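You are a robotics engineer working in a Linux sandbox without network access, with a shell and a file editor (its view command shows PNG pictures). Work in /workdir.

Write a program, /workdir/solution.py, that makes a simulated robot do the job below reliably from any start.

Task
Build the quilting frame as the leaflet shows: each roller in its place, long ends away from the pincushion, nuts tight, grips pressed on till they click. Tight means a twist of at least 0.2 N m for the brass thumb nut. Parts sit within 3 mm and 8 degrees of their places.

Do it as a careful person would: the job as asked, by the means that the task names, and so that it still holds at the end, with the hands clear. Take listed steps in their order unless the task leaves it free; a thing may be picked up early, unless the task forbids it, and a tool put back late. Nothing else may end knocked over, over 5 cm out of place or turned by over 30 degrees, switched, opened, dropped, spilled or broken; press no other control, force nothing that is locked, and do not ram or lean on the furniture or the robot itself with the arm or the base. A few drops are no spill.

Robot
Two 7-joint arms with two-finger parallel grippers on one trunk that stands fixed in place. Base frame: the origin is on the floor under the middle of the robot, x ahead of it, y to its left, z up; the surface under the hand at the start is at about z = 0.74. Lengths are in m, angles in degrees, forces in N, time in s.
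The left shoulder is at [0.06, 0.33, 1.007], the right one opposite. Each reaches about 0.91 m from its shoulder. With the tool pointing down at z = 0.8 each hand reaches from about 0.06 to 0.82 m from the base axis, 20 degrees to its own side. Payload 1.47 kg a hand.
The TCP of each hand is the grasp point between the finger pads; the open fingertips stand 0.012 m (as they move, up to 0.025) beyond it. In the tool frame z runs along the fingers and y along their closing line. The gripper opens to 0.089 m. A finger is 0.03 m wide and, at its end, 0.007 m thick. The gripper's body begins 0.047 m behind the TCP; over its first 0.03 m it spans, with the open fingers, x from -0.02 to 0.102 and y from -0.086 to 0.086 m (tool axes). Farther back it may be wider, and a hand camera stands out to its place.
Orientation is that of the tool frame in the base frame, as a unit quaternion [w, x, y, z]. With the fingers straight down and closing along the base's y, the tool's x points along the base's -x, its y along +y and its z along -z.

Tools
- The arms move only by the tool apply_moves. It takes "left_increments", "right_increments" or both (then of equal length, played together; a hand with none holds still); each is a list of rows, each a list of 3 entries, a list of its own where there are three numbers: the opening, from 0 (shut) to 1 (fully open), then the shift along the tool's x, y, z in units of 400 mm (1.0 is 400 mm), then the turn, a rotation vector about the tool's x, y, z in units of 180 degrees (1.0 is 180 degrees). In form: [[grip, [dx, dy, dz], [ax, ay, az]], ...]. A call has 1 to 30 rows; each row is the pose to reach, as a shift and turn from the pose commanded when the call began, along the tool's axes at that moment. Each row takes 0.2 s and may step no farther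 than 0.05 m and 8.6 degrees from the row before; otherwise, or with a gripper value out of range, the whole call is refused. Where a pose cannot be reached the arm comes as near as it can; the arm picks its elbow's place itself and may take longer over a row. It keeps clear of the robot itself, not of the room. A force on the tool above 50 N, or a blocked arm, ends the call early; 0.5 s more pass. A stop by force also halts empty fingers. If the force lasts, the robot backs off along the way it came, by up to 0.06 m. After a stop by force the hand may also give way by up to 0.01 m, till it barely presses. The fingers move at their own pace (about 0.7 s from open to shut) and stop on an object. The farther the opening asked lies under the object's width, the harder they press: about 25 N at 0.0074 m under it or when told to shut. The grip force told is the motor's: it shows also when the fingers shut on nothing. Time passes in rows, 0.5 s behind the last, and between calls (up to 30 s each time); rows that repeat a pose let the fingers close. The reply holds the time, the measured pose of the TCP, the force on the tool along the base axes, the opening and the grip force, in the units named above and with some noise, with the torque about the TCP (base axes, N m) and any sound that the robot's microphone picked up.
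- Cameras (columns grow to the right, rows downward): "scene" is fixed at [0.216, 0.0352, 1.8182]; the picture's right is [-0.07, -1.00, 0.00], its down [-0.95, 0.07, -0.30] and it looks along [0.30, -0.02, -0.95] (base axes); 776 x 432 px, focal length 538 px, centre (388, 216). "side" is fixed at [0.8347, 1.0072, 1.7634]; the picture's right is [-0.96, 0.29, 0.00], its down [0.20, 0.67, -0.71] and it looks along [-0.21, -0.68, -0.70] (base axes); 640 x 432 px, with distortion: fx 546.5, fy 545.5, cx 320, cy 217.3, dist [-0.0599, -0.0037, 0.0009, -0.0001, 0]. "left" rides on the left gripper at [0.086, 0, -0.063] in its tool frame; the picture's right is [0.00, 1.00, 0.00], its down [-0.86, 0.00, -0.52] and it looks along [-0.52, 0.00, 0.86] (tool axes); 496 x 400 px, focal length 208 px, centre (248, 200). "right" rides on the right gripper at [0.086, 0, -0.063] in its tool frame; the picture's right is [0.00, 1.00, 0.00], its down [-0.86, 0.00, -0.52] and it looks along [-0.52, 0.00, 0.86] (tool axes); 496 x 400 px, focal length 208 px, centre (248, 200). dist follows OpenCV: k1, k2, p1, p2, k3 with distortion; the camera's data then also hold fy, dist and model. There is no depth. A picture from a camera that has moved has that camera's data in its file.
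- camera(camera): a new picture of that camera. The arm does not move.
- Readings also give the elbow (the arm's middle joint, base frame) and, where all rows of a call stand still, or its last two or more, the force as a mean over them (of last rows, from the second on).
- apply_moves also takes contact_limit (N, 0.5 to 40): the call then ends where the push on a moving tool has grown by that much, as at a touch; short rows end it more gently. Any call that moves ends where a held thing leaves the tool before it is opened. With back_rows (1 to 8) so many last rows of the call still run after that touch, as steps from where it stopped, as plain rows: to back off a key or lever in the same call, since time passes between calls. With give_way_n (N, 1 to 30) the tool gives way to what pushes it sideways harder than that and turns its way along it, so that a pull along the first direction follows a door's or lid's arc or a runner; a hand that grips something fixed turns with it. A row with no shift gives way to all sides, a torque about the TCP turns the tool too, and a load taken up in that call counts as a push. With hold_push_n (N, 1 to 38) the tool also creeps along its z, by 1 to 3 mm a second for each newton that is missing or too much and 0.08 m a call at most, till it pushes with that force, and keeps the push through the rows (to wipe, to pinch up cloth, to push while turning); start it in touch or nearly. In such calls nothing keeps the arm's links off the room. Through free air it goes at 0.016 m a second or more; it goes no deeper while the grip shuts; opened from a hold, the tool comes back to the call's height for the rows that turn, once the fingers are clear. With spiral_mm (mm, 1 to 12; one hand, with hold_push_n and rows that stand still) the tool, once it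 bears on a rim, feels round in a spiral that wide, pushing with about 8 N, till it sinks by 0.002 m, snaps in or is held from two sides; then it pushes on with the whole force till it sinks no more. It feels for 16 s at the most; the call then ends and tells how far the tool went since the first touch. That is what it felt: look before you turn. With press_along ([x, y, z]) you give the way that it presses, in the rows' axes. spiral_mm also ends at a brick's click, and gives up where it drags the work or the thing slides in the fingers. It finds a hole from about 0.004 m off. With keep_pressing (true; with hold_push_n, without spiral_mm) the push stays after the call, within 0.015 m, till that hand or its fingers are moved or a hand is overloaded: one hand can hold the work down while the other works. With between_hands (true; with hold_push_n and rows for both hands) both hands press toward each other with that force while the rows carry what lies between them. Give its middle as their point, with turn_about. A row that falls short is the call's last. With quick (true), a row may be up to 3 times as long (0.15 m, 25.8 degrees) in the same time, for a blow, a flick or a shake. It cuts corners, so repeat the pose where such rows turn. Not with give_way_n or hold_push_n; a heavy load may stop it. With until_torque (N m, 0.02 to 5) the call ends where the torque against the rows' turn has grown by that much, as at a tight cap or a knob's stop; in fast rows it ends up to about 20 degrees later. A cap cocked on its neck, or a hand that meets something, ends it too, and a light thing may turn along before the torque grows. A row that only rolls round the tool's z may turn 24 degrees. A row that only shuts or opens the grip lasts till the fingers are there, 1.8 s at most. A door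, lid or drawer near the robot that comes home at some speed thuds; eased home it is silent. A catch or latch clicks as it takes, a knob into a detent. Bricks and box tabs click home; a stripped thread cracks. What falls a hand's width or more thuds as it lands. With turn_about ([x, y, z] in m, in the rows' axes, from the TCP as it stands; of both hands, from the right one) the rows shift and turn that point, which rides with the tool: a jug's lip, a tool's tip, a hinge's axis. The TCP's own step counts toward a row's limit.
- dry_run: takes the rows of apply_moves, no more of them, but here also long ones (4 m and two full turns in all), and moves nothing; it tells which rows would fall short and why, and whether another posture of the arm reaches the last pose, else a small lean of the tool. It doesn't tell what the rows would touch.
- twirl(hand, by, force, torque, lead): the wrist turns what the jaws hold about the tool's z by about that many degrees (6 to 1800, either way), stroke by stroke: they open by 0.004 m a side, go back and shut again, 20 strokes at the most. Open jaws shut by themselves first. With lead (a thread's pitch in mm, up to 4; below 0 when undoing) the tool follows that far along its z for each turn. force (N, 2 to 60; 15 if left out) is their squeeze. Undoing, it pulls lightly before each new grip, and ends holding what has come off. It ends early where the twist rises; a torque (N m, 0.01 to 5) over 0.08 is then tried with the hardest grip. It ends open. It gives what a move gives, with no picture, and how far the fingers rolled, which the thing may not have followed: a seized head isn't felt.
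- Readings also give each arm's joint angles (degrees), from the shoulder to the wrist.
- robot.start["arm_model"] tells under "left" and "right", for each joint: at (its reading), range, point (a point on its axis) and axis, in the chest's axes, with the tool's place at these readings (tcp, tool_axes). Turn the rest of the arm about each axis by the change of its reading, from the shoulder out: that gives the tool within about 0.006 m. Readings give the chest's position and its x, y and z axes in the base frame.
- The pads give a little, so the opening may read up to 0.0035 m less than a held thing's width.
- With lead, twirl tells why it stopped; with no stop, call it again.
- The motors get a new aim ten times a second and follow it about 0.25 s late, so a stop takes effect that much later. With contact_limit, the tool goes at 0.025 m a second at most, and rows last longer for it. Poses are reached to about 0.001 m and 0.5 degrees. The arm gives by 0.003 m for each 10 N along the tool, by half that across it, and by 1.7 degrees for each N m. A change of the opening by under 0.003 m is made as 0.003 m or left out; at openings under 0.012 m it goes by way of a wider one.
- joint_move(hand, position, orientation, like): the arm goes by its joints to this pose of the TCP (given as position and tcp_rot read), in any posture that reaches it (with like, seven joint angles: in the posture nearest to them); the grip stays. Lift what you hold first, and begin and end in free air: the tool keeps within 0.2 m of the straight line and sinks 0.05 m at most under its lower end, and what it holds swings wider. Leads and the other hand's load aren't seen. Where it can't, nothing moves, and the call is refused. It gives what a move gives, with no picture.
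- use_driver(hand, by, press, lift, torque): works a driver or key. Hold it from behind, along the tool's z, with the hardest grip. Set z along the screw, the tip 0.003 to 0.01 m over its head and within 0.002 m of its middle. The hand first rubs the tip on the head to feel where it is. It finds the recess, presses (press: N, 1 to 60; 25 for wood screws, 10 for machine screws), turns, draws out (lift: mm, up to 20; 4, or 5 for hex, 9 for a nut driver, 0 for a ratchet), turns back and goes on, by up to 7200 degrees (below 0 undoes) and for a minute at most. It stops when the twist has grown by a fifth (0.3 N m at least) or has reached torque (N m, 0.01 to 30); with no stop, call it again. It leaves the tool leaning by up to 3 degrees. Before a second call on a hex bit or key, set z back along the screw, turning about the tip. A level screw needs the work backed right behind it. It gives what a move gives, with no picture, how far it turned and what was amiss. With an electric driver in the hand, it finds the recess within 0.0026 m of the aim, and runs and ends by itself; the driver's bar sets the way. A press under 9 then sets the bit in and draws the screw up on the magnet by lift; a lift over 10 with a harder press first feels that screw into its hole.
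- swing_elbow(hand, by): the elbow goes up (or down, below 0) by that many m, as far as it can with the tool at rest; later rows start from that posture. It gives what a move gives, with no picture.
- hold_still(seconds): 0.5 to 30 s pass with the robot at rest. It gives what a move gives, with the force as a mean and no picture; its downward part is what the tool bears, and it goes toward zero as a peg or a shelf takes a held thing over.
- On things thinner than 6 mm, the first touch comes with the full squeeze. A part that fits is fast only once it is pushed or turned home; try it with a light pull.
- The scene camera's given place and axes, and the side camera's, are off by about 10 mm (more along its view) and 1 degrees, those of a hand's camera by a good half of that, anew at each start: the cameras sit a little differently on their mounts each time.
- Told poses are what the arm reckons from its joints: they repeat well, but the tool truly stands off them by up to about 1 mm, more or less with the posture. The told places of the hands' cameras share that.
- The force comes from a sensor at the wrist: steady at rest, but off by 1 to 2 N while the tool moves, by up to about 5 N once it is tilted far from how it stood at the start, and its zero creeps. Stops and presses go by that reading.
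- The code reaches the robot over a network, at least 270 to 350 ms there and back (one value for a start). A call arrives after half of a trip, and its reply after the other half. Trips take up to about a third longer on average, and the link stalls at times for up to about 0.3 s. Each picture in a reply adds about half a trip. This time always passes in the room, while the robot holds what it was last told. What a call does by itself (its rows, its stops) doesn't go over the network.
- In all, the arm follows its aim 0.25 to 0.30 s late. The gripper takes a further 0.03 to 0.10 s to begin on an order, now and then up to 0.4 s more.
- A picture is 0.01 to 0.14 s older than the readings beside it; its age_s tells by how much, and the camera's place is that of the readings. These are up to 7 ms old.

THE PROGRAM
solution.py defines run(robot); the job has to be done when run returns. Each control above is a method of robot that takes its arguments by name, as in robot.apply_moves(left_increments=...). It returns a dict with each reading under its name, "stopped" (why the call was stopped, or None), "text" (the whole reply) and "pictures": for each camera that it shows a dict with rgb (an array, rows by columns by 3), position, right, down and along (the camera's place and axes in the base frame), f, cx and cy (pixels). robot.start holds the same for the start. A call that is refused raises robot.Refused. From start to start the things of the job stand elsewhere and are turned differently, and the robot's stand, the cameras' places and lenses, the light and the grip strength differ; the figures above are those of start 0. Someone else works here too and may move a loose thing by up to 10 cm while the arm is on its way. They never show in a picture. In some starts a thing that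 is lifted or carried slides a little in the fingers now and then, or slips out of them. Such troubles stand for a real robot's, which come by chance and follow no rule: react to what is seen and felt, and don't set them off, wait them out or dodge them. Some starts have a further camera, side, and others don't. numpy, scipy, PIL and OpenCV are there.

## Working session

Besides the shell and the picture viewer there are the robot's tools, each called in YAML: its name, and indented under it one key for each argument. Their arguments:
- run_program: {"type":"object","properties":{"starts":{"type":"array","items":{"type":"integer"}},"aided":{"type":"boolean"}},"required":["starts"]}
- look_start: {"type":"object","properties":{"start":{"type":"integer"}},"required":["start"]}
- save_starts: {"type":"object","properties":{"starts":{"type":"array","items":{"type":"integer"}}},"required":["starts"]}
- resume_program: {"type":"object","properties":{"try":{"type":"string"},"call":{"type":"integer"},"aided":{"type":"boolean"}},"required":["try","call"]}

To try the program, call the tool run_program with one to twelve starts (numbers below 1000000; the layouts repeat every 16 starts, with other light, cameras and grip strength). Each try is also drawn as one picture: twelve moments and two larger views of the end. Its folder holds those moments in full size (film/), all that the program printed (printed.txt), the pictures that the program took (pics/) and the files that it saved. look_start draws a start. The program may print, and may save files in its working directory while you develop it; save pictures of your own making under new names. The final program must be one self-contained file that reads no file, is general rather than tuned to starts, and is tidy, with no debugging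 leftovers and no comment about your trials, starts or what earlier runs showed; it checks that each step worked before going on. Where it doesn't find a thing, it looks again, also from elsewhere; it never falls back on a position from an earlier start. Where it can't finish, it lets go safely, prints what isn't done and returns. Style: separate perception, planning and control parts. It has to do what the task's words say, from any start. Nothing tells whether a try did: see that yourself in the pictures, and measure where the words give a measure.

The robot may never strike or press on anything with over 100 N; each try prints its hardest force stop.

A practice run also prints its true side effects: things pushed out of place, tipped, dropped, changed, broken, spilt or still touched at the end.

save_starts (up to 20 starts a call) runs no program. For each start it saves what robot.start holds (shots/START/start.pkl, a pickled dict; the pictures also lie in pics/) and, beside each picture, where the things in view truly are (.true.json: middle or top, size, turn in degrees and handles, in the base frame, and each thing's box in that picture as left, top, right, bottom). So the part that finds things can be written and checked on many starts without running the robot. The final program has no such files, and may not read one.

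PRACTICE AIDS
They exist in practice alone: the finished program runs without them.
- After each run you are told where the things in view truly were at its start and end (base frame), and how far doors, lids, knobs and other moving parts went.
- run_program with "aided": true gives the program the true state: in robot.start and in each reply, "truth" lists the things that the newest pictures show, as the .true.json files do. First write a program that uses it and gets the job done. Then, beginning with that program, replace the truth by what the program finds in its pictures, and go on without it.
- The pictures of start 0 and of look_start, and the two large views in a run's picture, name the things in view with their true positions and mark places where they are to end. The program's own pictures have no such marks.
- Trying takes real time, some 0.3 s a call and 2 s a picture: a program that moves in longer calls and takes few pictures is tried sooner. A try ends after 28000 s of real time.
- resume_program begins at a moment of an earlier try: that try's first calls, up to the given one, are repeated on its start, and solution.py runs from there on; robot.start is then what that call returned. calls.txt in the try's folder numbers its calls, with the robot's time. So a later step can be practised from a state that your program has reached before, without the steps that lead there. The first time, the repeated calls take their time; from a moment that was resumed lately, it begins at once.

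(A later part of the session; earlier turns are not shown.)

```bash
cd /workdir; cat src/8_job.py
```

```text
class Crew:
    """Both arms, and how they get about without touching anything."""

    def __init__(self, robot, scene):
        self.scene = scene
        self.arms = left, right = Arm(robot, "left"), Arm(robot, "right")
        left.other, right.other = right, left

    def swing(self, arm, joints, pose=None):
        arm.rise()
        if not arm.held and arm.asked_opening < FULL_OPENING:
            arm.set_opening(FULL_OPENING)
        route = Room(self.scene).route(arm, joints)
        if route is None:
            raise Setback(f"the {arm.side} arm has no clear way")
        for via in route[:-1]:
            arm.swing_to(via)
        arm.swing_to(joints, pose)

    def go_home(self, arm):
        if np.abs(arm.joints - arm.home).max() > 8:
            self.swing(arm, arm.home)

    def travel(self, arm, pose, joints):
        if not arm.other.engaged:
            self.go_home(arm.other)
        self.swing(arm, joints, pose)

    def look_at(self, point, toward=0, height=0.25, arms=None):
        """Brings the arm that gets there best over a point, and gives that arm."""
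        room = Room(self.scene)
        plans = {arm: plan_look(room, arm, point, toward, height) for arm in arms or self.arms}
        arm = min(plans, key=lambda arm: plans[arm][0])
        if plans[arm][0] >= IMPOSSIBLE:
            raise Setback("no camera gets over a place")
        self.travel(arm, *plans[arm][1:])
        return arm

    def come_clear(self):
        """Frees the hands from whatever they were at, and lifts them."""
        for arm in self.arms:
            arm.engaged = False
            arm.loosen()
            arm.rise()


class Scout:
    """Takes the hand cameras to where things can be seen."""

    def __init__(self, robot, crew):
        self.crew, self.scene = crew, crew.scene
        self.pictures = {arm: [robot.start["pictures"][arm.side]] for arm in crew.arms}
        self.last_seen = None  # where a part was before it went missing

    def calibrated_views(self):
        for arm, pictures in self.pictures.items():
            arm.mount = calibrate_mount(pictures)
        return [View(picture, arm.mount, FULL_OPENING, arm.side) for arm, pictures in self.pictures.items() for picture in pictures[1:]]

    def first_picture(self, arm, pose):
        """Takes a picture from high up. The right elbow, which may be near a wall, is drawn in before the hand turns."""
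        drawn_in = [make_pose(pose[:3, 3] + (0.04, 0.04, 0), arm.pose[:3, :3])] if arm.side == "right" else []
        for target in drawn_in + [pose]:
            with contextlib.suppress(Setback):
                arm.swing_to(first_posture(arm, target), target)
        self.pictures[arm].append(arm.picture())

    def survey(self):
        """Finds how the cameras sit, then the mat, the base and the loose parts."""
        scene, (left, right) = self.scene, self.crew.arms
        for ahead, height, tilt in ((0.42, 1.05, 31), (0.46, 1.14, 31), (0.40, 1.12, 20), (0.48, 1.08, 38)):
            for arm, y in ((left, 0.28), (right, -0.20)):
                self.first_picture(arm, make_pose((ahead, y, height), tool_rotation(0, tilt)))
            views = self.calibrated_views()
            if scene.find_mat(views) and scene.find_base(views):
                break
        else:
            raise Setback("the mat and the base are not to be seen")
        for arm in (right, left):
            arm.home = plan_home(Room(scene), arm)
        for arm, y in ((left, 0.33), (left, 0.12), (right, -0.10), (right, -0.31)):
            with contextlib.suppress(Setback):
                self.pictures[arm].append(self.crew.look_at(carry(scene.mat, (-0.15, y, 0)), arms=[arm]).picture())
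        views = self.calibrated_views()
        scene.find_mat(views)
        scene.find_base(views)
        scene.find_parts(views)

    def search(self, kinds):
        """Looks from one place after another till no part of these kinds is missing."""
        scene, views = self.scene, []
        start = scene.mat[:3, 3] if self.last_seen is None else self.last_seen
        spots = [carry(scene.mat, (x, y, 0)) for x in (-0.15, 0.04) for y in (0.36, 0.12, -0.12, -0.36)]
        spots.sort(key=lambda spot: norm(spot - start))
        for point, toward in [(start, 0), (start, 50)] + [(spot, toward) for toward in (30, -40) for spot in spots]:
            if all(scene.missing(kind) <= 0 for kind in kinds):
                return
            with contextlib.suppress(Setback):
                views = [self.crew.look_at(point * (1, 1, 0) + MAT * Z, toward).look()] + views[:2]
                scene.track_frame(views[0])
                scene.forget_moved(views[0])
                scene.find_parts(views)

    def find_frame(self):
        """Makes sure of where the frame stands, from high up."""
        scene, views = self.scene, []
        for y, toward in ((0, 0), (0.1, 30), (-0.1, -30)):
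            views.append(self.crew.look_at(scene.base[:3, 3] + (-0.06, y, 0), toward, 0.36).look())
            if scene.track_frame(views[-1]) or scene.find_base(views):
                return
        raise Setback("the base is not to be seen")

    def inspect(self, seat):
        """How far short of its seat a part is, as seen from up to three sides; None if it is not there."""
        for toward in (0, 70, -70):
            with contextlib.suppress(Setback):
                point = carry(self.scene.base, seat.pose[:3, 3])
                view = self.crew.look_at(point - turn(Z, toward) @ X * 0.05, toward, 0.17).look()
                self.scene.track_frame(view)
                height = self.scene.height_over_seat(view, seat)
                if height is not None:
                    return height
        return None


class Porter:
    """Takes parts from the table and sets them down on it."""

    def __init__(self, crew, scout):
        self.crew, self.scout, self.scene = crew, scout, crew.scene

    def sight_part(self, transfer):
        """Looks at a part from far and from near, and gives the transfer as it has to be for what was seen."""
        scene, arm, part, pick = self.scene, transfer.arm, transfer.part, transfer.pick
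        self.scout.last_seen = part.middle()
        self.crew.travel(arm, pick.above, pick.joints)
        far = arm.look()
        scene.forget_moved(far)
        scene.find_parts([far])
        if part not in scene.loose:
            raise Setback(f"a {part.kind.name} is not where it was")
        clearance = Room(scene).lifts([pick.tool], hand_points(FULL_OPENING))[0, -1] + 0.012
        arm.move(shifted(pick.tool, np.clip(clearance, 0.045, pick.above[2, 3] - pick.tool[2, 3]) * Z), wait=2)
        near = arm.look()
        others = [other for other in scene.loose if other is not part]
        seen = scene.identify([near, far], part.kind, part.middle(), heading(part.pose[:3, 0]), others)
        if seen is None or seen.score < FOUND:
            scene.loose.remove(part)
            raise Setback(f"a {part.kind.name} is not where it was")
        part.pose = seen.pose
        transfer = plan_transfer(Room(scene, part), [arm], part, transfer.goal, keep=pick.tool)
        if transfer is None or np.any(np.greater(gap(transfer.pick.tool, pick.tool), (0.025, 25))):
            raise Setback(f"a {part.kind.name} lies otherwise than it seemed")
        return transfer

    def take(self, transfer):
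        """Takes a part and lifts it. Gives the visit with which it is to be put at its goal."""
        arm, part, kind = transfer.arm, transfer.part, transfer.part.kind
        try:
            transfer = self.sight_part(transfer)
            pick = transfer.pick
            arm.move(make_pose((*pick.tool[:2, 3], arm.pose[2, 3]), pick.tool[:3, :3]), opening=pick.opening, wait=2)
            if arm.move(pick.tool, step=0.005, contact_limit=4) and arm.pose[2, 3] > pick.tool[2, 3] + 0.003:
                raise Setback(f"the hand met something over a {kind.name}")
            hold = inverse(arm.pose) @ pick.tool @ pick.hold
            hold[1, 3] = 0
            arm.set_opening(0)
            if abs(arm.opening - kind.width + 0.001) > 0.004:
                arm.set_opening(max(pick.opening, arm.opening + 0.006))
                raise Setback(f"the hand did not close on a {kind.name}")
        except Setback:
            part.misses.append(transfer.pick.tool)
            raise
        self.scene.loose.remove(part)
        arm.held = Part(kind, hold)
        arm.rise()
        return transfer.place

    def set_down(self, arm, goal, place):
        """Puts the held part on a free spot of the mat."""
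        kind = arm.held.kind
        self.scout.last_seen = goal.pose[:3, 3]
        self.crew.travel(arm, place.above, place.joints)
        view = arm.look()
        arm.held.pose = held_pose(view, arm.held)
        self.scene.forget_moved(view, arm.held)
        tool = aligned(arm.pose, arm.held, goal.pose)
        arm.move(shifted(tool, 0.05 * Z))
        if arm.move(shifted(tool, (place.raised - 0.001) * Z), step=0.005, contact_limit=3) and arm.pose[2, 3] > tool[2, 3] + 0.008:
            raise Setback(f"the spot for a {kind.name} is not free")
        self.scene.loose.append(Part(kind, goal.pose))
        arm.let_go()

    def put_away(self, arm):
        """Sets the held part down on any free spot."""
        room = Room(self.scene)
        for goal in spots_for(room, arm.held.kind, arm.pose[1, 3], 12):
            place = plan_place(room, arm, arm.held, goal)
            if place:
                return self.set_down(arm, goal, place)
        raise Setback(f"there is no free spot for a {arm.held.kind.name}")


def search_pattern(pitch, stretch, count):
    """Offsets on a square grid, the likeliest first. The aim is less sure, by a stretch, along the line of sight."""
    offsets = pitch * np.array(list(itertools.product(range(-5, 6), repeat=2)))
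    return offsets[np.argsort(((offsets / (stretch, 1)) ** 2).sum(1), kind="stable")[:count]]


class Fitter:
    """Puts held parts on the frame."""

    def __init__(self, crew, scout):
        self.crew, self.scout, self.scene = crew, scout, crew.scene

    def aim(self, arm, seat):
        """Sees the held part and its seat in one picture, and gives the tool's pose with the part on the seat."""
        view = arm.look()
        arm.held.pose = held_pose(view, arm.held)
        hiding = [(seat.kind.shape, view.tool @ arm.held.pose)]
        if not self.scene.track_frame(view, hiding):
            raise Setback("the base is not where it was")
        return aligned(arm.pose, arm.held, self.scene.locate(view, seat, hiding))

    @staticmethod
    def feel_in(arm, tool, way, entry, depth, pattern):
        """Taps round the aim till the part goes on by a depth, and gives the aim that worked."""
        across = unit(np.cross(np.cross(way, tool[:3, 1]), way))
        along, level = np.cross(way, across), entry
        for a, b in pattern:
            aim = shifted(tool, a * along + b * across)
            back = shifted(arm.pose, (level + 0.0025 - (arm.pose[:3, 3] - tool[:3, 3]) @ way) * way)
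            inward = [shifted(aim, d * way) for d in np.arange(level + 0.0025, entry - depth - 0.0014, -0.0015)]
            if not arm.play([back, inward[0]] + inward, contact_limit=2.5):
                return aim
            reached = (arm.pose[:3, 3] - tool[:3, 3]) @ way
            if reached < entry - depth + 0.002:
                return aim
            level = max(reached, entry - 0.002)
        arm.shift(0.015 * way, step=0.005)
        raise Setback(f"the {arm.held.kind.name} does not go on")

    @staticmethod
    def slide_home(arm, tool):
        """Lowers a part that has gone on; where it binds, the hand gives way to the side."""
        for limit in (4, 5, 7, 10):
            free = arm.force
            if not arm.move(tool, step=0.005, contact_limit=limit) or arm.pose[2, 3] - tool[2, 3] < 0.003:
                return
            tool = shifted(tool, np.clip(0.0005 * (arm.force - free), -0.0015, 0.0015) * (1, 1, 0))
        raise Setback(f"the {arm.held.kind.name} binds")

    def lower_on(self, arm, seat, tool):
        """Puts a part on from above and lets it go."""
        kind = seat.kind
        arm.move(make_pose((*tool[:2, 3], arm.pose[2, 3]), tool[:3, :3]), step=0.01)
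        if kind in ROLLERS + (PINCUSHION,):
            if arm.move(shifted(tool, (seat.entry + 0.016) * Z), step=0.005, wait=2, contact_limit=4):
                raise Setback(f"the {kind.name} met something on its way down")
            tool = self.aim(arm, seat)
        arm.move(shifted(tool, (seat.entry + 0.005) * Z), step=0.005, contact_limit=3)
        if kind in ROLLERS:
            tool = self.feel_in(arm, tool, Z, seat.entry, seat.entry - 0.001, search_pattern(0.0015, 2, 21))
        elif kind is PINCUSHION:
            tool = self.feel_in(arm, tool, Z, seat.entry, seat.entry, search_pattern(0.0025, 1.5, 21))
        else:
            tool = self.feel_in(arm, tool, Z, seat.entry, 0.007, search_pattern(0.0012, 1.8, 33))
        raised = Room(self.scene).squeeze([tool], kind.width + 0.006)[0][0]
        self.slide_home(arm, shifted(tool, (seat.drop if kind is NUTS else min(raised, seat.drop)) * Z))
        arm.let_go()

    @contextlib.contextmanager
    def backed(self, arm, seat, way):
        """Has the other hand stand behind the short end of the roller that a grip goes on."""
        other, arm.engaged = arm.other, True
        backstop = plan_backstop(Room(self.scene), other, self.scene.base @ make_pose((ROLLER_X, seat.pose[1, 3], AXLE_Z)))
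        if backstop is None:
            raise Setback("no hand can back the roller")
        self.crew.travel(other, backstop.above, backstop.joints)
        other.set_opening(0)
        other.move(shifted(backstop.tool, 0.03 * Z))
        try:
            if other.move(backstop.tool, step=0.005, contact_limit=4):
                raise Setback("the hand met something behind the roller")
            if not other.shift(0.022 * way, step=0.0015, contact_limit=2):
                raise Setback("the hand did not find the roller's short end")
            yield
        finally:
            arm.engaged = False
            other.shift(-0.012 * way, step=0.005)
            other.rise()

    def press_on(self, arm, seat, tool, way):
        """Presses a grip on its axle till it clicks, and lets it go."""
        with self.backed(arm, seat, way):
            ready = shifted(tool, (seat.entry + 0.018) * way)
            arm.move(make_pose((*ready[:2, 3], arm.pose[2, 3]), ready[:3, :3]))
            if arm.move(ready, step=0.005, wait=2, contact_limit=4):
                raise Setback("the grip met something on its way down")
            tool = self.aim(arm, seat)
            arm.move(shifted(tool, (seat.entry + 0.005) * way), step=0.005, contact_limit=3)
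            self.feel_in(arm, tool, way, seat.entry, 0.007, search_pattern(0.0014, 1.5, 37))
            try:
                for force in (22, 28, 33):
                    arm.play([arm.pose] * 15, hold_push_n=force, press_along=(arm.pose[:3, :3].T @ -way).tolist())
                    if "snap" in arm.heard or "click" in arm.heard:
                        break
                else:
                    print("A grip was pressed on without a click being heard.")
                arm.shift(0.00045 * force * way, step=0.002)
            finally:
                arm.let_go(way)

    def put_on(self, arm, seat, place):
        """Takes the held part to its seat, aims, and puts it on."""
        self.scout.last_seen = carry(self.scene.base, seat.pose[:3, 3])
        self.crew.travel(arm, place.above, place.joints)
        way = self.scene.base[:3, :3] @ seat.pose[:3, 2]
        arm.move(first_look(place.tool, arm.held, way), step=0.005, wait=3, contact_limit=4)
        tool = self.aim(arm, seat)
        if np.any(np.greater(gap(tool, place.tool), (0.02, 8))):
            raise Setback(f"the {seat.kind.name} or its seat has shifted")
        if seat.kind is GRIPS:
            self.press_on(arm, seat, tool, way)
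        else:
            self.lower_on(arm, seat, tool)

    def fit(self, arm, seat, place):
        """Puts the held part on its seat, with a fresh look and plan after a setback, and checks that it is there."""
        for _ in range(3):
            try:
                self.put_on(arm, seat, place)
                break
            except Setback as setback:
                print(f"Setback: {setback}.")
                self.crew.come_clear()
                self.scout.find_frame()
                place = arm.held and plan_place(Room(self.scene), arm, arm.held, seat_goal(self.scene, seat))
                if not place:
                    break
        if arm.held:
            raise Setback(f"the {seat.kind.name} cannot be put on as it is held")
        view = arm.look()
        self.scene.track_frame(view, [(seat.kind.shape, self.scene.base @ seat.pose)])
        if self.scene.height_over_seat(view, seat) is None and self.scout.inspect(seat) is None:
            raise Setback(f"the {seat.kind.name} is not on its seat")
        self.scene.filled.append(seat)


class NutRunner:
    """Runs a nut down its stud, stroke by stroke, till the pads slip on it."""
    PITCH, STALLED, TIGHT = 0.001, 0.13, 0.2

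    def __init__(self, crew, seat):
        self.crew, self.scene, self.seat = crew, crew.scene, seat
        self.nut = self.seat_point() + 0.005 * Z
        self.strokes = plan_strokes(Room(self.scene, seat), crew.arms, self.seat_point())
        if self.strokes is None:
            raise Setback("no hand can turn a nut")
        self.arm = self.strokes.arm

    def seat_point(self):
        return carry(self.scene.base, self.seat.pose[:3, 3])

    def pose(self, toward):
        return stroke_pose(self.nut, toward, self.strokes.tilt)

    def swivel(self, start, end, opening, pause, lead=0.0):
        """Waits so many rows for the fingers, and then turns about the stud."""
        step = 20 if self.strokes.tilt == 0 or abs(end - start) <= 60 else 8
        headings = np.linspace(start, end, 1 + int(np.ceil(abs(end - start) / step)))
        rows = [shifted(self.pose(toward), lead * (toward - start) / 360 * Z) for toward in headings]
        self.arm.play(rows[:1] * pause + rows[1:], opening, quick=step > 8)

    def torque(self):
        """The torque on the hand about the stud."""
        return (self.arm.torque + np.cross(self.arm.pose[:3, 3] - self.nut, self.arm.force))[2]

    def unloaded_torque(self):
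        self.arm.play([self.arm.pose] * 4, STROKE_OPENING)
        return self.torque()

    def approach(self):
        arm, middle = self.arm, self.strokes.middle
        above = travel_pose(self.pose(middle))
        cost, joints = Room(self.scene).posture(arm, above, self.strokes.joints, 30)
        self.crew.travel(arm, above, joints if cost < IMPOSSIBLE else self.strokes.joints)
        arm.move(shifted(self.pose(middle), 0.022 * Z), opening=STROKE_OPENING, wait=2)
        view = arm.look()
        if not self.scene.track_frame(view):
            raise Setback("the base is not where it was")
        self.nut = locate_nut([view], self.seat_point() + 0.005 * Z, 0.001)
        arm.move(shifted(self.pose(middle), 0.020 * Z))
        if arm.move(self.pose(middle), step=0.005, contact_limit=4) and gap(arm.pose, self.pose(middle))[0] > 0.003:
            raise Setback("the hand met something at a nut")
        self.swivel(middle, self.strokes.first, STROKE_OPENING, 1)

    def run_down(self):
        """Turns till the twist rises with the nut down on the bar. Every few strokes it looks where the nut is."""
        first, last, lowest = self.strokes.first, self.strokes.last, self.seat_point()[2]
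        idle = 0.0
        for count in range(int(10 * 360 / (first - last))):
            self.swivel(first, last, 0, 3, self.PITCH)
            loaded = self.torque()
            self.nut[2] = max(self.nut[2] - self.PITCH * (first - last) / 360, lowest - 0.001)
            if count % 4 and loaded - idle < self.STALLED:
                self.swivel(last, first, STROKE_OPENING, 2)
                continue
            idle, views = self.unloaded_torque(), [self.arm.look()]
            self.swivel(last, first, STROKE_OPENING, 0)
            self.arm.play([self.arm.pose] * 2)
            self.nut = locate_nut(views + [self.arm.look()], self.nut, 0.002)
            if loaded - idle > self.STALLED and self.nut[2] < lowest + 0.0025:
                return
        raise Setback("a nut does not run down")

    def tighten(self):
        """Gives short brisk strokes, and tells the greatest twist that the nut has borne."""
        first, twists = self.strokes.first, []
        end = max(self.strokes.last, first - 60)
        while len(twists) < 2 or (max(twists) < 1.1 * self.TIGHT and len(twists) < 6):
            self.swivel(first, end, 0, 4)
            twists.append(self.torque() - self.unloaded_torque())
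            self.swivel(end, first, STROKE_OPENING, 0)
        return max(twists)

    def run(self):
        self.approach()
        self.run_down()
        twist = self.tighten()
        self.arm.shift(0.03 * Z, step=0.01, wait=2)
        self.scene.track_frame(self.arm.look())
        return twist


class Job:
    """Does the steps of the leaflet in their order."""

    def __init__(self, robot):
        self.scene, self.steps = Scene(), leaflet_steps()
        self.crew = Crew(robot, self.scene)
        self.scout = Scout(robot, self.crew)
        self.porter, self.fitter = Porter(self.crew, self.scout), Fitter(self.crew, self.scout)
        self.twists = {}  # for each nut's seat the twist that it was done up with

    def open_seats(self, seats):
        return [seat for seat in seats if seat not in self.scene.filled]

    def persist(self, action, done, patience):
        """Repeats an action till something is done. After a setback the hands are freed and emptied first."""
        troubled = False
        while not done():
            try:
                if troubled:
                    self.empty_hands()
                troubled = False
                action()
            except Setback as setback:
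                print(f"Setback: {setback}.")
                troubled, patience = True, patience - 1
                if patience < 0:
                    raise

    def empty_hands(self):
        self.crew.come_clear()
        for arm in self.crew.arms:
            if arm.held:
                self.porter.put_away(arm)

    def move_a_part(self, seats):
        """Takes one part to one of these seats, or to a spot from which it can get there."""
        seats = self.open_seats(seats)
        self.scout.search({seat.kind for seat in seats})
        transfer = plan_next(self.scene, self.crew.arms, seats)
        if transfer is None:
            self.scene.loose = [part for part in self.scene.loose if all(part.kind is not seat.kind for seat in seats)]
            raise Setback(f"no {seats[0].kind.name} can be taken")
        place = self.porter.take(transfer)
        if transfer.goal.seat:
            self.fitter.fit(transfer.arm, transfer.goal.seat, place)
        else:
            self.porter.set_down(transfer.arm, transfer.goal, place)

    def do_up(self, seat):
        self.twists[seat] = NutRunner(self.crew, seat).run()

    def build(self):
        self.scout.survey()
        for seats in self.steps:
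            self.persist(functools.partial(self.move_a_part, seats), lambda: not self.open_seats(seats), 6 + 2 * len(seats))
            for seat in seats if seats[0].kind is NUTS else ():
                self.persist(functools.partial(self.do_up, seat), lambda: seat in self.twists, 4)

    def withdraw(self):
        """Lets go safely and takes the hands away."""
        if self.scene.base is not None:
            with contextlib.suppress(Setback):
                self.empty_hands()
            for arm in self.crew.arms:
                with contextlib.suppress(Setback):
                    self.crew.go_home(arm)

    def undone(self):
        seats = [seat for seats in self.steps for seat in seats]
        lacking = [f"a {seat.kind.name} is not on" for seat in self.open_seats(seats)]
        return lacking + ["a nut is not tight" for seat in seats if seat.kind is NUTS and self.twists.get(seat, 0) < NutRunner.TIGHT]


def run(robot):
    job = Job(robot)
    try:
        job.build()
    except Setback:
        print("The job cannot be finished.")
    finally:
        job.withdraw()
    print(f"Not done: {', '.join(job.undone())}." if job.undone() else "The frame is built.")
```

```bash
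cd /workdir; cat dev/proxy.py dev/trace.py dev/mk.sh dev/mkd.sh dev/lg.sh dev/pl.py dev/plan.py dev/lib.py dev/ed.py; nproc; free -g; ls runs | tail -30
```

```text
# ---------------------------------------------------------------- dev only
import pickle as _pk, time as _tm, os as _os
np.set_printoptions(precision=4, suppress=True, linewidth=170)
_LOG = []
def log(*a):
    if not _LOG: _LOG.append(open('log.txt', 'w'))
    print(*a, file=_LOG[0], flush=True)
class Proxy:
    def __init__(s, r):
        s.r = r; s.start = r.start; s.Refused = r.Refused; s.n = 0; s.truth = r.start.get('truth'); s.verbose = True; s.openings = {k: r.start.get(k + '_opening') for k in ('left', 'right')}
    def __getattr__(s, name):
        f = getattr(s.r, name)
        def call(**k):
            s.n += 1
            try: d = f(**k)
            except s.Refused as e:
                log(f'  #{s.n} {name} REFUSED {e}'); raise
            if name == 'camera':
                P = d['pictures'][k['camera']]
                _pk.dump(dict({a: (np.asarray(b) if a == 'rgb' else b) for a, b in dict(P).items()}, truth=d.get('truth'), opening=s.openings.get(k['camera'])), open(f'p{s.n:04d}_{k["camera"]}.pkl', 'wb'))
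                s.truth = d.get('truth')
                if s.verbose: log(f'  #{s.n} camera {k["camera"]}', *[l for l in d['text'].split('\n') if 'sound' in l or 'click' in l or 'thud' in l])
            elif name != 'dry_run':
                sides = [k['hand']] if 'hand' in k else [x for x in ('left', 'right') if x + '_increments' in k] or ['left', 'right']
                for x in ('left', 'right'): s.openings[x] = d[x + '_opening']
                extra = ' | '.join(l for l in d['text'].split('\n') if not l.startswith(('truth', ' ', '{', '[', 't:', 'left_', 'right_', 'chest', 'stopped', 'left joints allow', 'right joints allow')))[:400]
                opts = {a: (round(b, 3) if isinstance(b, float) else b) for a, b in k.items() if 'increments' not in a and a not in ('hand', 'position', 'orientation', 'like', 'press_along', 'turn_about')}
                for x in sides:
                    log(f'  #{s.n} t={d["t"]:.1f} {name[:5]} {x[0]} {len(k.get(x + "_increments", [])) or ""} {opts or ""} p={(np.array(d[x + "_position"]) * 1000).round(1).tolist()} o={d[x + "_opening"] * 1000:.1f} g={d[x + "_grasp_force"]} F={d[x + "_ft_force"]} T={d[x + "_torque"]}', 'STOP ' + str(d['stopped']) if d['stopped'] else '', extra)
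            return d
        return call


import traceback as _tb
_ROBOT = []
def _d(v): return f"h{heading(np.cross(v.tool[:3,1],-Z)):.0f} t{tilt_of(v.tool):.0f} c{v.cost:.1f} up{v.raised*1000:.1f}"
def _mm(p): return (np.asarray(p) * 1000).round(1).tolist()
def _truth(name, near):
    c = [t for t in (_ROBOT[0].truth or []) if name in t['name']]
    if not c: return ''
    t = min(c, key=lambda t: norm(np.array(t['centre']) - near))
    return f" TRUTH-mine {_mm(np.array(t['centre']) - near)} tilt {t.get('tilt')} yaw {t.get('yaw')}"
def _wrap(cls, name, after=None, before=None):
    f = getattr(cls, name) if cls else globals()[name]
    def g(*a, **k):
        if before: log(before(*a, **k))
        t0 = _tm.process_time()
        r = f(*a, **k)
        if after: log(after(r, *a, **k), f'cpu{_tm.process_time() - t0:.1f}' if _tm.process_time() - t0 > 1.5 else '')
        return r
    setattr(cls, name, g) if cls else globals().__setitem__(name, g)
def _part(p): return f"{p.kind.name} {_mm(p.middle())} tilt{angle_between(p.pose[:3,2],Z):.0f} s{p.score:.2f}"
_JOB = []
def _save():
    b = _JOB[0]; n = _ROBOT[0].n; arms = b.crew.arms
    _pk.dump(dict(mat=b.scene.mat, base=b.scene.base, rack=b.scene.rack, mounts={a.side: a.mount for a in arms}, homes={a.side: a.home for a in arms},
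                  filled=[(i, j) for i, seats in enumerate(b.steps) for j, s in enumerate(seats) if s in b.scene.filled], twists={b.steps[4].index(s): t for s, t in b.twists.items()},
                  loose=[(KINDS.index(p.kind), p.pose, p.score) for p in b.scene.loose], arm_model=_ROBOT[0].start['arm_model']), open(f's{n:04d}.pkl', 'wb'))
    return f'STATE {n}'
_wrap(Job, 'build', before=lambda b: _JOB.append(b) or 'BUILD')
_wrap(Scout, 'survey', lambda r, b: f"SURVEY base {_mm(b.scene.base[:3,3])} {heading(b.scene.base[:3,0]):.1f} missing { {k.name: b.scene.missing(k) for k in KINDS if b.scene.missing(k)} }")
_wrap(None, 'plan_next', lambda r, *a: 'CHOOSE None' if r is None else f"CHOOSE {_part(r.part)} {'seat' + str(_mm(r.goal.seat.pose[:2,3])) if r.goal.seat else 'RELAY'} {r.arm.side} {_d(r.pick)} > {_d(r.place)}", lambda *a: _save())
_wrap(Porter, 'take', lambda r, b, tr: f" TOOK {_part(tr.part)} place {_d(r)}")
_wrap(Fitter, 'aim', lambda r, b, arm, seat: f" AIM {_mm(r[:3,3])} base {_mm(b.scene.base[:2,3])} {heading(b.scene.base[:3,0]):.2f} seat-base {_mm(carry(r @ arm.held.pose, arm.held.kind.middle) - carry(b.scene.base @ seat.pose, arm.held.kind.middle))}")
_wrap(None, 'held_pose', lambda r, view, held: f" HELD shift {_mm(carry(r, held.kind.middle) - carry(held.pose, held.kind.middle))} turn {turn_vector(r[:3,:3] @ held.pose[:3,:3].T).round(1)}")
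_wrap(Fitter, 'feel_in', lambda r, arm, tool, *a: f" FELT offset(tool) {_mm(tool[:3,:3].T @ (r[:3,3] - tool[:3,3]))} n={_ROBOT[0].n}")
Fitter.feel_in = staticmethod(Fitter.feel_in)
_wrap(Scene, 'height_over_seat', lambda r, sc, view, seat: f" HEIGHT {seat.kind.name} {None if r is None else round(r * 1000, 1)}" + _truth(seat.kind.name.split()[-1], carry(sc.base @ seat.pose, seat.kind.shape.middle())))
_wrap(None, 'locate_nut', lambda r, views, guess, hs: f" NUT {_mm(r)} {'(not seen)' if r is guess else ''}" + _truth('nut', r + 0.0075 * Z))
_wrap(None, 'plan_strokes', lambda r, *a: f"STROKES {r and (r.arm.side, r.tilt, int(r.first), int(r.last))}", lambda *a: _save())
_wrap(NutRunner, 'run', lambda r, b: f" TWIST {r:.3f}")
_wrap(Crew, 'look_at', before=lambda b, point, *a, **k: f" LOOK {_mm(point)}")
_print = print
def print(*a, **k):
    log('PRINT', *a) if 'file' not in k else None
    _print(*a, **k)
_run = run
def run(robot):
    _ROBOT.append(Proxy(robot))
    try:
        if 'arm_model' not in robot.start: return _resume(_ROBOT[0])
        _run(_ROBOT[0])
    except Exception:
        log(_tb.format_exc()); _print(_tb.format_exc()[-600:])
    log('END cpu', _tm.process_time())
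def _resume(robot):
    cfg = open('/workdir/dev/resume.txt').read().split()
    S = _pk.load(open(cfg[0], 'rb')); robot.n = int(cfg[0][-8:-4])
    robot.start = dict(robot.start, arm_model=S['arm_model'])
    if 'left_position' not in robot.start: robot.start = dict(robot.hold_still(seconds=0.5), arm_model=S['arm_model'])
    def survey(scout):
        b = _JOB[0]; sc = b.scene; sc.mat, sc.base, sc.rack = S['mat'], S['base'], S['rack']
        sc.filled = [b.steps[i][j] for i, j in S['filled']]; sc.loose = [Part(KINDS[k], p, s) for k, p, s in S['loose']]
        b.twists = {b.steps[4][j]: t for j, t in S['twists'].items()}
        for a in b.crew.arms: a.mount, a.home, a.asked_opening = S['mounts'][a.side], S['homes'][a.side], a.opening
    Scout.survey = survey
    exec(' '.join(cfg[1:]), globals())
    _run(robot)
    log('END cpu', _tm.process_time())
#!/bin/bash
cd /workdir; cat src/[1-9]*.py "$@" > solution.py; python -m py_compile solution.py
#!/bin/bash
/workdir/dev/mk.sh /workdir/dev/proxy.py /workdir/dev/trace.py
#!/bin/bash
sed -e 's/stopped in row \([0-9]*\) ([a-z]* hand): /r\1 /' -e 's/; the commanded pose.*//' -e 's/the force on the tool changed by as much as was asked/touch/' -e "s/'contact_limit'/cl/" -e "s/, /,/g" -e "s/'//g" "$@"
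exec(open('/workdir/dev/plan.py').read().rsplit("if __name__",1)[0])
def restore(path,s):
    S=load(path); r=FakeRobot(s%16); r.start=dict(r.start,arm_model=S['arm_model']); b=Job(r); b.arms=b.crew.arms
    sc=b.scene; sc.mat,sc.base,sc.rack=S['mat'],S['base'],S['rack']
    sc.filled=[b.steps[i][j] for i,j in S['filled']]; sc.loose=[Part(KINDS[k],p,x) for k,p,x in S['loose']]
    for a in b.arms: a.mount,a.home=S['mounts'][a.side],S['homes'][a.side]; a.joints=a.home
    return b
def pic(run,n,b):
    f=glob.glob(f'{run}/p{n:04d}_*.pkl')[0]; side=f[:-4].split('_')[-1]; P=load(f)
    return View(P,[a for a in b.arms if a.side==side][0].mount,P['opening'],side)
exec(open('/workdir/dev/det.py').read().split("if __name__")[0])
class FakeRobot:
    Refused=Exception
    def __init__(s,st): s.start=load(f'/workdir/shots/{st}/start.pkl')
def scene_for(s):
    M=load('dev/mounts.pkl'); run=f'runs/005_start{s}'
    V={n:View(load(f'{run}/{n}.pkl'),M[run,'left' if 'left' in n else 'right'],0.0888,n[:4]) for n in ('left0','right0','leftc0','leftc1','leftc2','rightc0','rightc1','left1','right1')}
    sc=Scene(); sc.find_mat([V['left0'],V['right0']]); sc.find_base([V['left0'],V['right0']]); sc.find_parts(list(V.values())); return sc
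def d(v): return f"h{heading(np.cross(v.tool[:3,1],-Z)):.0f} t{tilt_of(v.tool):.0f} c{v.cost:.1f}"
def dry(sc,s):
    B=Crew(FakeRobot(s),sc); B.steps=leaflet_steps(); out=[]
    for arm in B.arms[::-1]: arm.home=plan_home(Room(sc),arm); arm.joints=arm.home
    for seats in B.steps:
        n=0
        while (op:=[x for x in seats if x not in sc.filled]) and n<9:
            t0=time.time(); n+=1
            tr=plan_next(sc,B.arms,op)
            if tr is None: out.append(f'FAIL {op[0].kind.name}'); sc.filled.append(op[0]); continue
            part,goal=tr.part,tr.goal
            arm=tr.arm; r1=Room(sc).route(arm,tr.pick.joints); arm.joints=tr.pick.joints; sc.loose.remove(part); arm.held=Part(part.kind,tr.pick.hold); r2=Room(sc).route(arm,tr.place.joints); arm.held=None; arm.joints=tr.place.joints
            r3=Room(sc).route(arm,arm.home); 
            extra=''
            if part.kind is GRIPS and goal.seat:
                arm.engaged=True; bs=plan_backstop(Room(sc),arm.other,sc.base@make_pose((ROLLER_X,goal.seat.pose[1,3],AXLE_Z))); arm.engaged=False; extra=f' bs{bs.cost:.1f}' if bs else ' NO BACKSTOP'
            arm.joints=arm.home
            routes=''.join(str(len(r)) if r else 'X' for r in (r1,r2,r3))
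            out.append(f"{part.kind.name[:5]}{'' if goal.seat else ' RELAY'} {arm.side[0]} {d(tr.pick)} > {d(tr.place)}{'' if routes=='111' else ' R'+routes}{extra} {time.time()-t0:.0f}s")
            sc.filled.append(goal.seat) if goal.seat else sc.loose.append(Part(part.kind,goal.pose))
        if seats[0].kind is NUTS:
            for seat in seats:
                st=plan_strokes(Room(sc,seat),B.arms,carry(sc.base,seat.pose[:3,3])); out.append(f'strokes {st.arm.side[0]} t{st.tilt} {st.first}..{st.last}' if st else 'NO STROKES')
    print(s,sc.base[:2,3].round(3),' | '.join(out),flush=True)
if __name__=='__main__':
    for s in map(int,sys.argv[1:]): dry(scene_for(s),s)
import glob,pickle,sys,time
exec(''.join(open(f).read() for f in sorted(glob.glob('/workdir/src/[1-9]*.py'))))
np.set_printoptions(precision=3,suppress=True,linewidth=170)
def load(p): return pickle.load(open(p,'rb'))
def draw(view,items,sc=3,crop=None,col=(0,255,0)):
    im=cv2.resize(view.rgb.astype(np.uint8),None,fx=sc,fy=sc,interpolation=cv2.INTER_CUBIC); allp=[]
    for sh,pose in items:
        p,t=visible_edges(view,sh,pose); uv=(view.project(p)+0.5)*sc-0.5; allp.append(uv)
        for u in uv: cv2.circle(im,tuple(np.round(u*8).astype(int)),5,col,-1,cv2.LINE_AA,3)
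    if crop:
        c=(view.project(carry(items[0][1],items[0][0].middle()))*sc).astype(int); im=cv2.copyMakeBorder(im,crop,crop,crop,crop,0); c=np.clip(c,0,[496*sc,400*sc])
        im=im[c[1]:c[1]+2*crop,c[0]:c[0]+2*crop]
    return im
def montage(ims,cols,out='/workdir/pics/t.png'):
    h=max(i.shape[0] for i in ims);w=max(i.shape[1] for i in ims); M=np.zeros((h*((len(ims)+cols-1)//cols),w*cols,3),np.uint8)
    for k,i in enumerate(ims): M[k//cols*h:k//cols*h+i.shape[0],k%cols*w:k%cols*w+i.shape[1]]=i
    cv2.imwrite(out,M[...,::-1])
def mount_vec(m): return np.r_[(m[:3,3]-TOLD_MOUNT[:3,3])*1000,turn_vector(TOLD_MOUNT[:3,:3].T@m[:3,:3])]
def sub(p,pairs):
    p='/workdir/'+p; s=open(p).read()
    for a,b in pairs:
        assert s.count(a)==1,(p,a,s.count(a))
        s=s.replace(a,b)
    open(p,'w').write(s)
def between(p,a,b,new):
    p='/workdir/'+p; s=open(p).read(); i=s.index(a); j=s.index(b,i) if b else len(s)
    open(p,'w').write(s[:i]+new+s[j:])
2
               total        used        free      shared  buff/cache   available
Mem:               3           0           3           0           0           3
Swap:              0           0           0
004_start7
005_start1
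005_start10
005_start13
005_start3
005_start4
005_start5
005_start7
005_start8
006_start2
007_start2
008_start2
009_start2
010_start2
011_start2
012_start2
013_start2
014_start2
015_start2
016_start2
017_start2
017_start4
018_start16
018_start17
018_start19
018_start20
018_start21
018_start24
018_start27
018_start29
```

```bash
cd /workdir; for s in 16 17 19 20 21 24 27 29; do echo "== $s"; grep PRINT runs/018_start$s/log.txt | cut -c1-110 | sort | uniq -c | sort -rn | head -8; done; grep -n hold_push runs/018_start*/log.txt | dev/lg.sh | cut -c1-220 | head -12
```

```text
== 16
     12 PRINT Setback: the right arm refused a move: it found no way there; nothing moved.
      2 PRINT Setback: the right arm fell short.
      1 PRINT The job cannot be finished.
      1 PRINT Setback: the hand met something over a nut.
      1 PRINT Setback: a grip lies otherwise than it seemed.
      1 PRINT Not done: a grip is not on, a pincushion is not on, a nut is not tight, a nut is not tight, a nut is not
== 17
     13 PRINT Setback: a grip is not where it was.
      7 PRINT Setback: the hand met something over a nut.
      2 PRINT Setback: a white roller is not where it was.
      1 PRINT The job cannot be finished.
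      1 PRINT Not done: a grip is not on, a grip is not on, a grip is not on, a pincushion is not on, a nut is not tig
== 19
      3 PRINT Setback: the right arm fell short.
      3 PRINT Setback: the pincushion does not go on.
      2 PRINT Setback: a nut does not run down.
      1 PRINT Setback: the pincushion cannot be put on as it is held.
      1 PRINT Setback: the nut or its seat has shifted.
      1 PRINT Setback: the left arm fell short.
      1 PRINT Not done: a nut is not tight.
== 20
     10 PRINT Setback: no cheek can be taken.
      1 PRINT The job cannot be finished.
      1 PRINT Setback: the cheek slipped out of the right hand.
      1 PRINT Setback: the cheek or its seat has shifted.
      1 PRINT Setback: the cheek is not on its seat.
      1 PRINT Setback: a leg is not where it was.
      1 PRINT Not done: a cheek is not on, a blue roller is not on, a white roller is not on, a green roller is not on
== 21
     15 PRINT Setback: the left arm refused a move: it found no way there; nothing moved.
      1 PRINT The job cannot be finished.
      1 PRINT Setback: the right arm refused a move: it found no way there; nothing moved.
      1 PRINT Not done: a nut is not on, a grip is not on, a grip is not on, a grip is not on, a pincushion is not on,
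== 24
      9 PRINT Setback: the pincushion does not go on.
      9 PRINT Setback: the left arm refused a move: it found no way there; nothing moved.
      3 PRINT Setback: the right arm fell short.
      3 PRINT Setback: the pincushion cannot be put on as it is held.
      2 PRINT Setback: the right arm refused a move: it found no way there; nothing moved.
      1 PRINT Setback: the hand met something over a nut.
      1 PRINT Setback: the grip slipped out of the right hand.
      1 PRINT Setback: the grip is not on its seat.
== 27
     12 PRINT Setback: a grip is not where it was.
      2 PRINT Setback: the right arm fell short.
      1 PRINT The job cannot be finished.
      1 PRINT Setback: the grip slipped out of the right hand.
      1 PRINT Not done: a grip is not on, a pincushion is not on, a nut is not tight, a nut is not tight, a nut is not
== 29
     10 PRINT Setback: no bar can be taken.
      1 PRINT The job cannot be finished.
      1 PRINT Setback: the bar slipped out of the right hand.
      1 PRINT Not done: a bar is not on, a nut is not on, a nut is not on, a nut is not on, a nut is not on, a grip is
runs/018_start16/log.txt:832:  #670 t=1420.8 apply r 15 {hold_push_n: 22} p=[666.2,-11.0,833.8] o=31.5 g=28.2 F=[-0.3,-20.7,1.9] T=[0.1,0.03,0.31]  heard: snap
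runs/018_start16/log.txt:885:  #710 t=1504.0 apply r 15 {hold_push_n: 22} p=[624.2,-9.2,833.1] o=31.8 g=27.7 F=[-1.4,-20.9,2.3] T=[0.12,0.07,0.18]  heard: snap
runs/018_start19/log.txt:910:  #727 t=1631.2 apply r 15 {hold_push_n: 22} p=[608.8,-89.1,831.9] o=31.9 g=22.4 F=[-3.3,-19.2,3.0] T=[0.04,0.13,0.14]  heard: snap
runs/018_start19/log.txt:971:  #775 t=1734.0 apply r 15 {hold_push_n: 22} p=[649.5,-83.0,833.5] o=31.7 g=21.8 F=[-3.5,-21.4,3.5] T=[0.01,0.14,0.25]  heard: snap
runs/018_start19/log.txt:1023:  #814 t=1812.6 apply r 15 {hold_push_n: 22} p=[699.6,-78.9,833.6] o=31.9 g=22.2 F=[-2.7,-20.8,4.5] T=[-0.09,0.15,0.14]  heard: snap
runs/018_start24/log.txt:788:  #627 t=1336.7 apply r 15 {hold_push_n: 22} p=[607.3,-137.8,833.3] o=31.7 g=28.3 F=[-1.9,-21.0,3.8] T=[0.02,0.03,0.34]  heard: snap
runs/018_start24/log.txt:888:  #700 t=1479.9 apply r 15 {hold_push_n: 22} p=[517.8,-131.4,832.3] o=32.0 g=27.8 F=[-3.0,-21.4,0.2] T=[0.01,-0.03,0.22]  heard: snap
runs/018_start24/log.txt:1004:  #769 t=1621.8 apply r 15 {hold_push_n: 22} p=[561.7,-120.4,846.3] o=32.0 g=28.2 F=[-1.6,-20.5,1.6] T=[-0.11,0.05,0.38]  heard: snap
runs/018_start27/log.txt:755:  #600 t=1265.4 apply r 15 {hold_push_n: 22} p=[510.5,-145.3,833.8] o=31.3 g=28.4 F=[-5.2,-21.5,4.2] T=[0.02,0.02,0.36]  heard: snap
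runs/018_start27/log.txt:808:  #642 t=1353.8 apply r 15 {hold_push_n: 22} p=[557.1,-138.4,832.9] o=31.6 g=27.3 F=[-2.6,-21.7,3.7] T=[0.05,0.03,0.33]  heard: snap
```

```bash
cd /workdir; sed -n 960,1030p runs/024_none 2>/dev/null; sed -n 975,1022p runs/018_start24/log.txt | dev/lg.sh | cut -c1-190
```

```text
  #748 t=1572.2 apply r 10 {cl: 4} p=[367.4,23.9,774.9] o=47.5 g=0.0 F=[0.3,-0.5,-1.2] T=[-0.12,-0.02,-0.07]  
  #749 t=1573.9 apply r 2  p=[367.5,23.9,775.0] o=32.0 g=27.4 F=[0.3,-0.6,-1.2] T=[-0.12,-0.02,-0.07]  
  #750 t=1576.1 apply r 7  p=[367.1,23.9,924.0] o=32.0 g=27.8 F=[0.0,-0.8,-1.4] T=[-0.11,-0.02,-0.04]  
 TOOK grip [367.6,6.9,761.7] tilt90 s0.00 place h91 t70 c6.8 up0.0 
  #751 joint_move REFUSED it found no way there; nothing moved
PRINT Setback: the right arm refused a move: it found no way there; nothing moved.
 LOOK [496.8,55.7,746.0]
  #752 t=1581.5 joint r   p=[330.2,-419.6,1080.1] o=32.0 g=28.6 F=[-0.4,-0.5,-0.4] T=[0.07,-0.04,0.03]  
  #753 t=1583.9 joint l   p=[456.4,54.5,1007.6] o=88.7 g=0.0 F=[-0.1,-1.1,0.2] T=[0.14,0.06,0.09]  
  #754 camera left
  #755 t=1587.0 joint l   p=[330.7,419.7,1079.7] o=88.7 g=0.2 F=[0.1,-0.5,0.1] T=[0.08,0.05,0.04]  
  #756 t=1591.6 joint r   p=[557.1,-128.0,923.8] o=32.0 g=27.7 F=[0.1,0.0,-0.2] T=[0.0,0.02,0.08]  
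  #757 t=1594.7 apply r 11 {cl: 4} p=[556.7,-158.2,905.1] o=32.0 g=27.7 F=[0.3,0.4,-0.3] T=[-0.02,0.02,0.12]  
  #758 camera right
 HELD shift [-0.3,0.0,-0.1] turn [ 0.  -0.2 -0. ] 
 AIM [557.5,-127.9,846.7] base [555.9,53.8] -89.48 seat-base [0.0,-0.0,0.0] 
  #759 t=1598.9 joint l   p=[555.6,173.1,918.8] o=88.7 g=0.0 F=[0.1,-0.6,0.2] T=[0.08,0.03,0.01]  
  #760 t=1601.5 apply l 2  p=[554.7,174.8,919.2] o=0.0 g=23.4 F=[0.1,-0.8,0.2] T=[0.12,0.03,0.01]  
  #761 t=1602.7 apply l 2  p=[555.1,174.0,879.2] o=0.0 g=22.9 F=[0.1,-0.8,0.1] T=[0.1,0.04,0.02]  
  #762 t=1605.0 apply l 7 {cl: 4} p=[554.7,174.4,849.7] o=0.0 g=23.1 F=[0.2,-0.7,0.4] T=[0.09,0.06,0.02]  
  #763 t=1608.1 apply l 15 {cl: 2} p=[554.9,161.1,849.3] o=0.0 g=22.0 F=[0.4,0.2,0.2] T=[0.09,0.09,0.03] STOP r12 touch
  #764 t=1609.1 apply r 1  p=[558.0,-157.7,905.2] o=32.0 g=28.0 F=[-0.3,0.0,0.3] T=[-0.06,-0.01,0.01]  
  #765 t=1612.8 apply r 14 {cl: 4} p=[557.8,-157.6,846.3] o=32.0 g=28.2 F=[-0.2,0.4,-0.3] T=[0.0,0.01,0.04]  
  #766 camera right
 HELD shift [0.1,0.0,-0.0] turn [-0.  0.  0.] 
 AIM [557.4,-129.6,846.4] base [555.9,53.5] -89.48 seat-base [-0.0,-1.3,-0.1] 
  #767 t=1615.1 apply r 3 {cl: 3} p=[557.7,-145.5,846.6] o=32.0 g=27.9 F=[-0.1,-0.1,-0.1] T=[0.0,0.0,0.05]  
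  #768 t=1618.0 apply r 10 {cl: 2.5} p=[557.2,-132.5,846.7] o=32.0 g=28.0 F=[0.1,0.0,-0.1] T=[-0.06,0.01,0.04]  
 FELT offset(tool) [0.0,0.0,0.0] n=768 
  #769 t=1621.8 apply r 15 {hold_push_n: 22} p=[561.7,-120.4,846.3] o=32.0 g=28.2 F=[-1.6,-20.5,1.6] T=[-0.11,0.05,0.38]  heard: snap
  #770 t=1623.6 apply r 5  p=[560.0,-121.1,846.2] o=32.0 g=27.7 F=[1.1,-9.2,-0.9] T=[-0.18,-0.01,0.0]  
  #771 t=1625.1 apply r 2  p=[560.3,-118.6,846.4] o=38.0 g=0.1 F=[1.1,-7.1,-0.1] T=[0.08,-0.03,0.09]  
  #772 t=1626.9 apply r 5  p=[558.3,-143.2,846.8] o=38.0 g=0.0 F=[-0.1,-0.2,0.3] T=[-0.03,0.01,0.05]  
  #773 t=1628.3 apply l 3  p=[554.6,172.7,849.0] o=0.0 g=22.9 F=[0.3,-0.4,0.1] T=[0.05,0.08,0.01]  
  #774 t=1630.0 apply l 4  p=[554.4,173.2,918.7] o=0.0 g=22.6 F=[0.3,-0.5,0.2] T=[0.06,0.07,0.02]  
PRINT Setback: the right arm fell short.
  #775 t=1631.6 apply r 4  p=[557.9,-143.0,913.0] o=38.0 g=0.1 F=[-0.1,0.1,-0.2] T=[0.03,0.0,0.05]  
 LOOK [495.9,53.5,746.0]
  #776 t=1633.3 apply r 2  p=[558.2,-143.0,913.0] o=88.4 g=0.1 F=[0.2,-0.1,-0.4] T=[0.06,0.02,0.09]  
  #777 t=1636.9 joint r   p=[329.8,-420.4,1080.0] o=88.4 g=0.0 F=[-0.5,-0.4,-0.2] T=[0.06,-0.09,0.02]  
  #778 t=1638.7 apply l 2  p=[554.6,173.1,918.9] o=88.7 g=0.0 F=[0.3,-0.6,0.2] T=[0.08,0.08,0.01]  
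  #779 t=1640.8 joint l   p=[454.6,53.7,1007.6] o=88.7 g=0.1 F=[0.0,-0.9,0.2] T=[0.08,0.04,0.08]  
  #780 camera left
  #781 camera right
 HEIGHT grip None 
 LOOK [511.8,-93.9,833.0]
  #782 t=1644.7 joint l   p=[470.9,-93.8,905.0] o=88.7 g=0.2 F=[0.1,-0.8,0.5] T=[0.09,0.07,0.07]  
  #783 camera left
```

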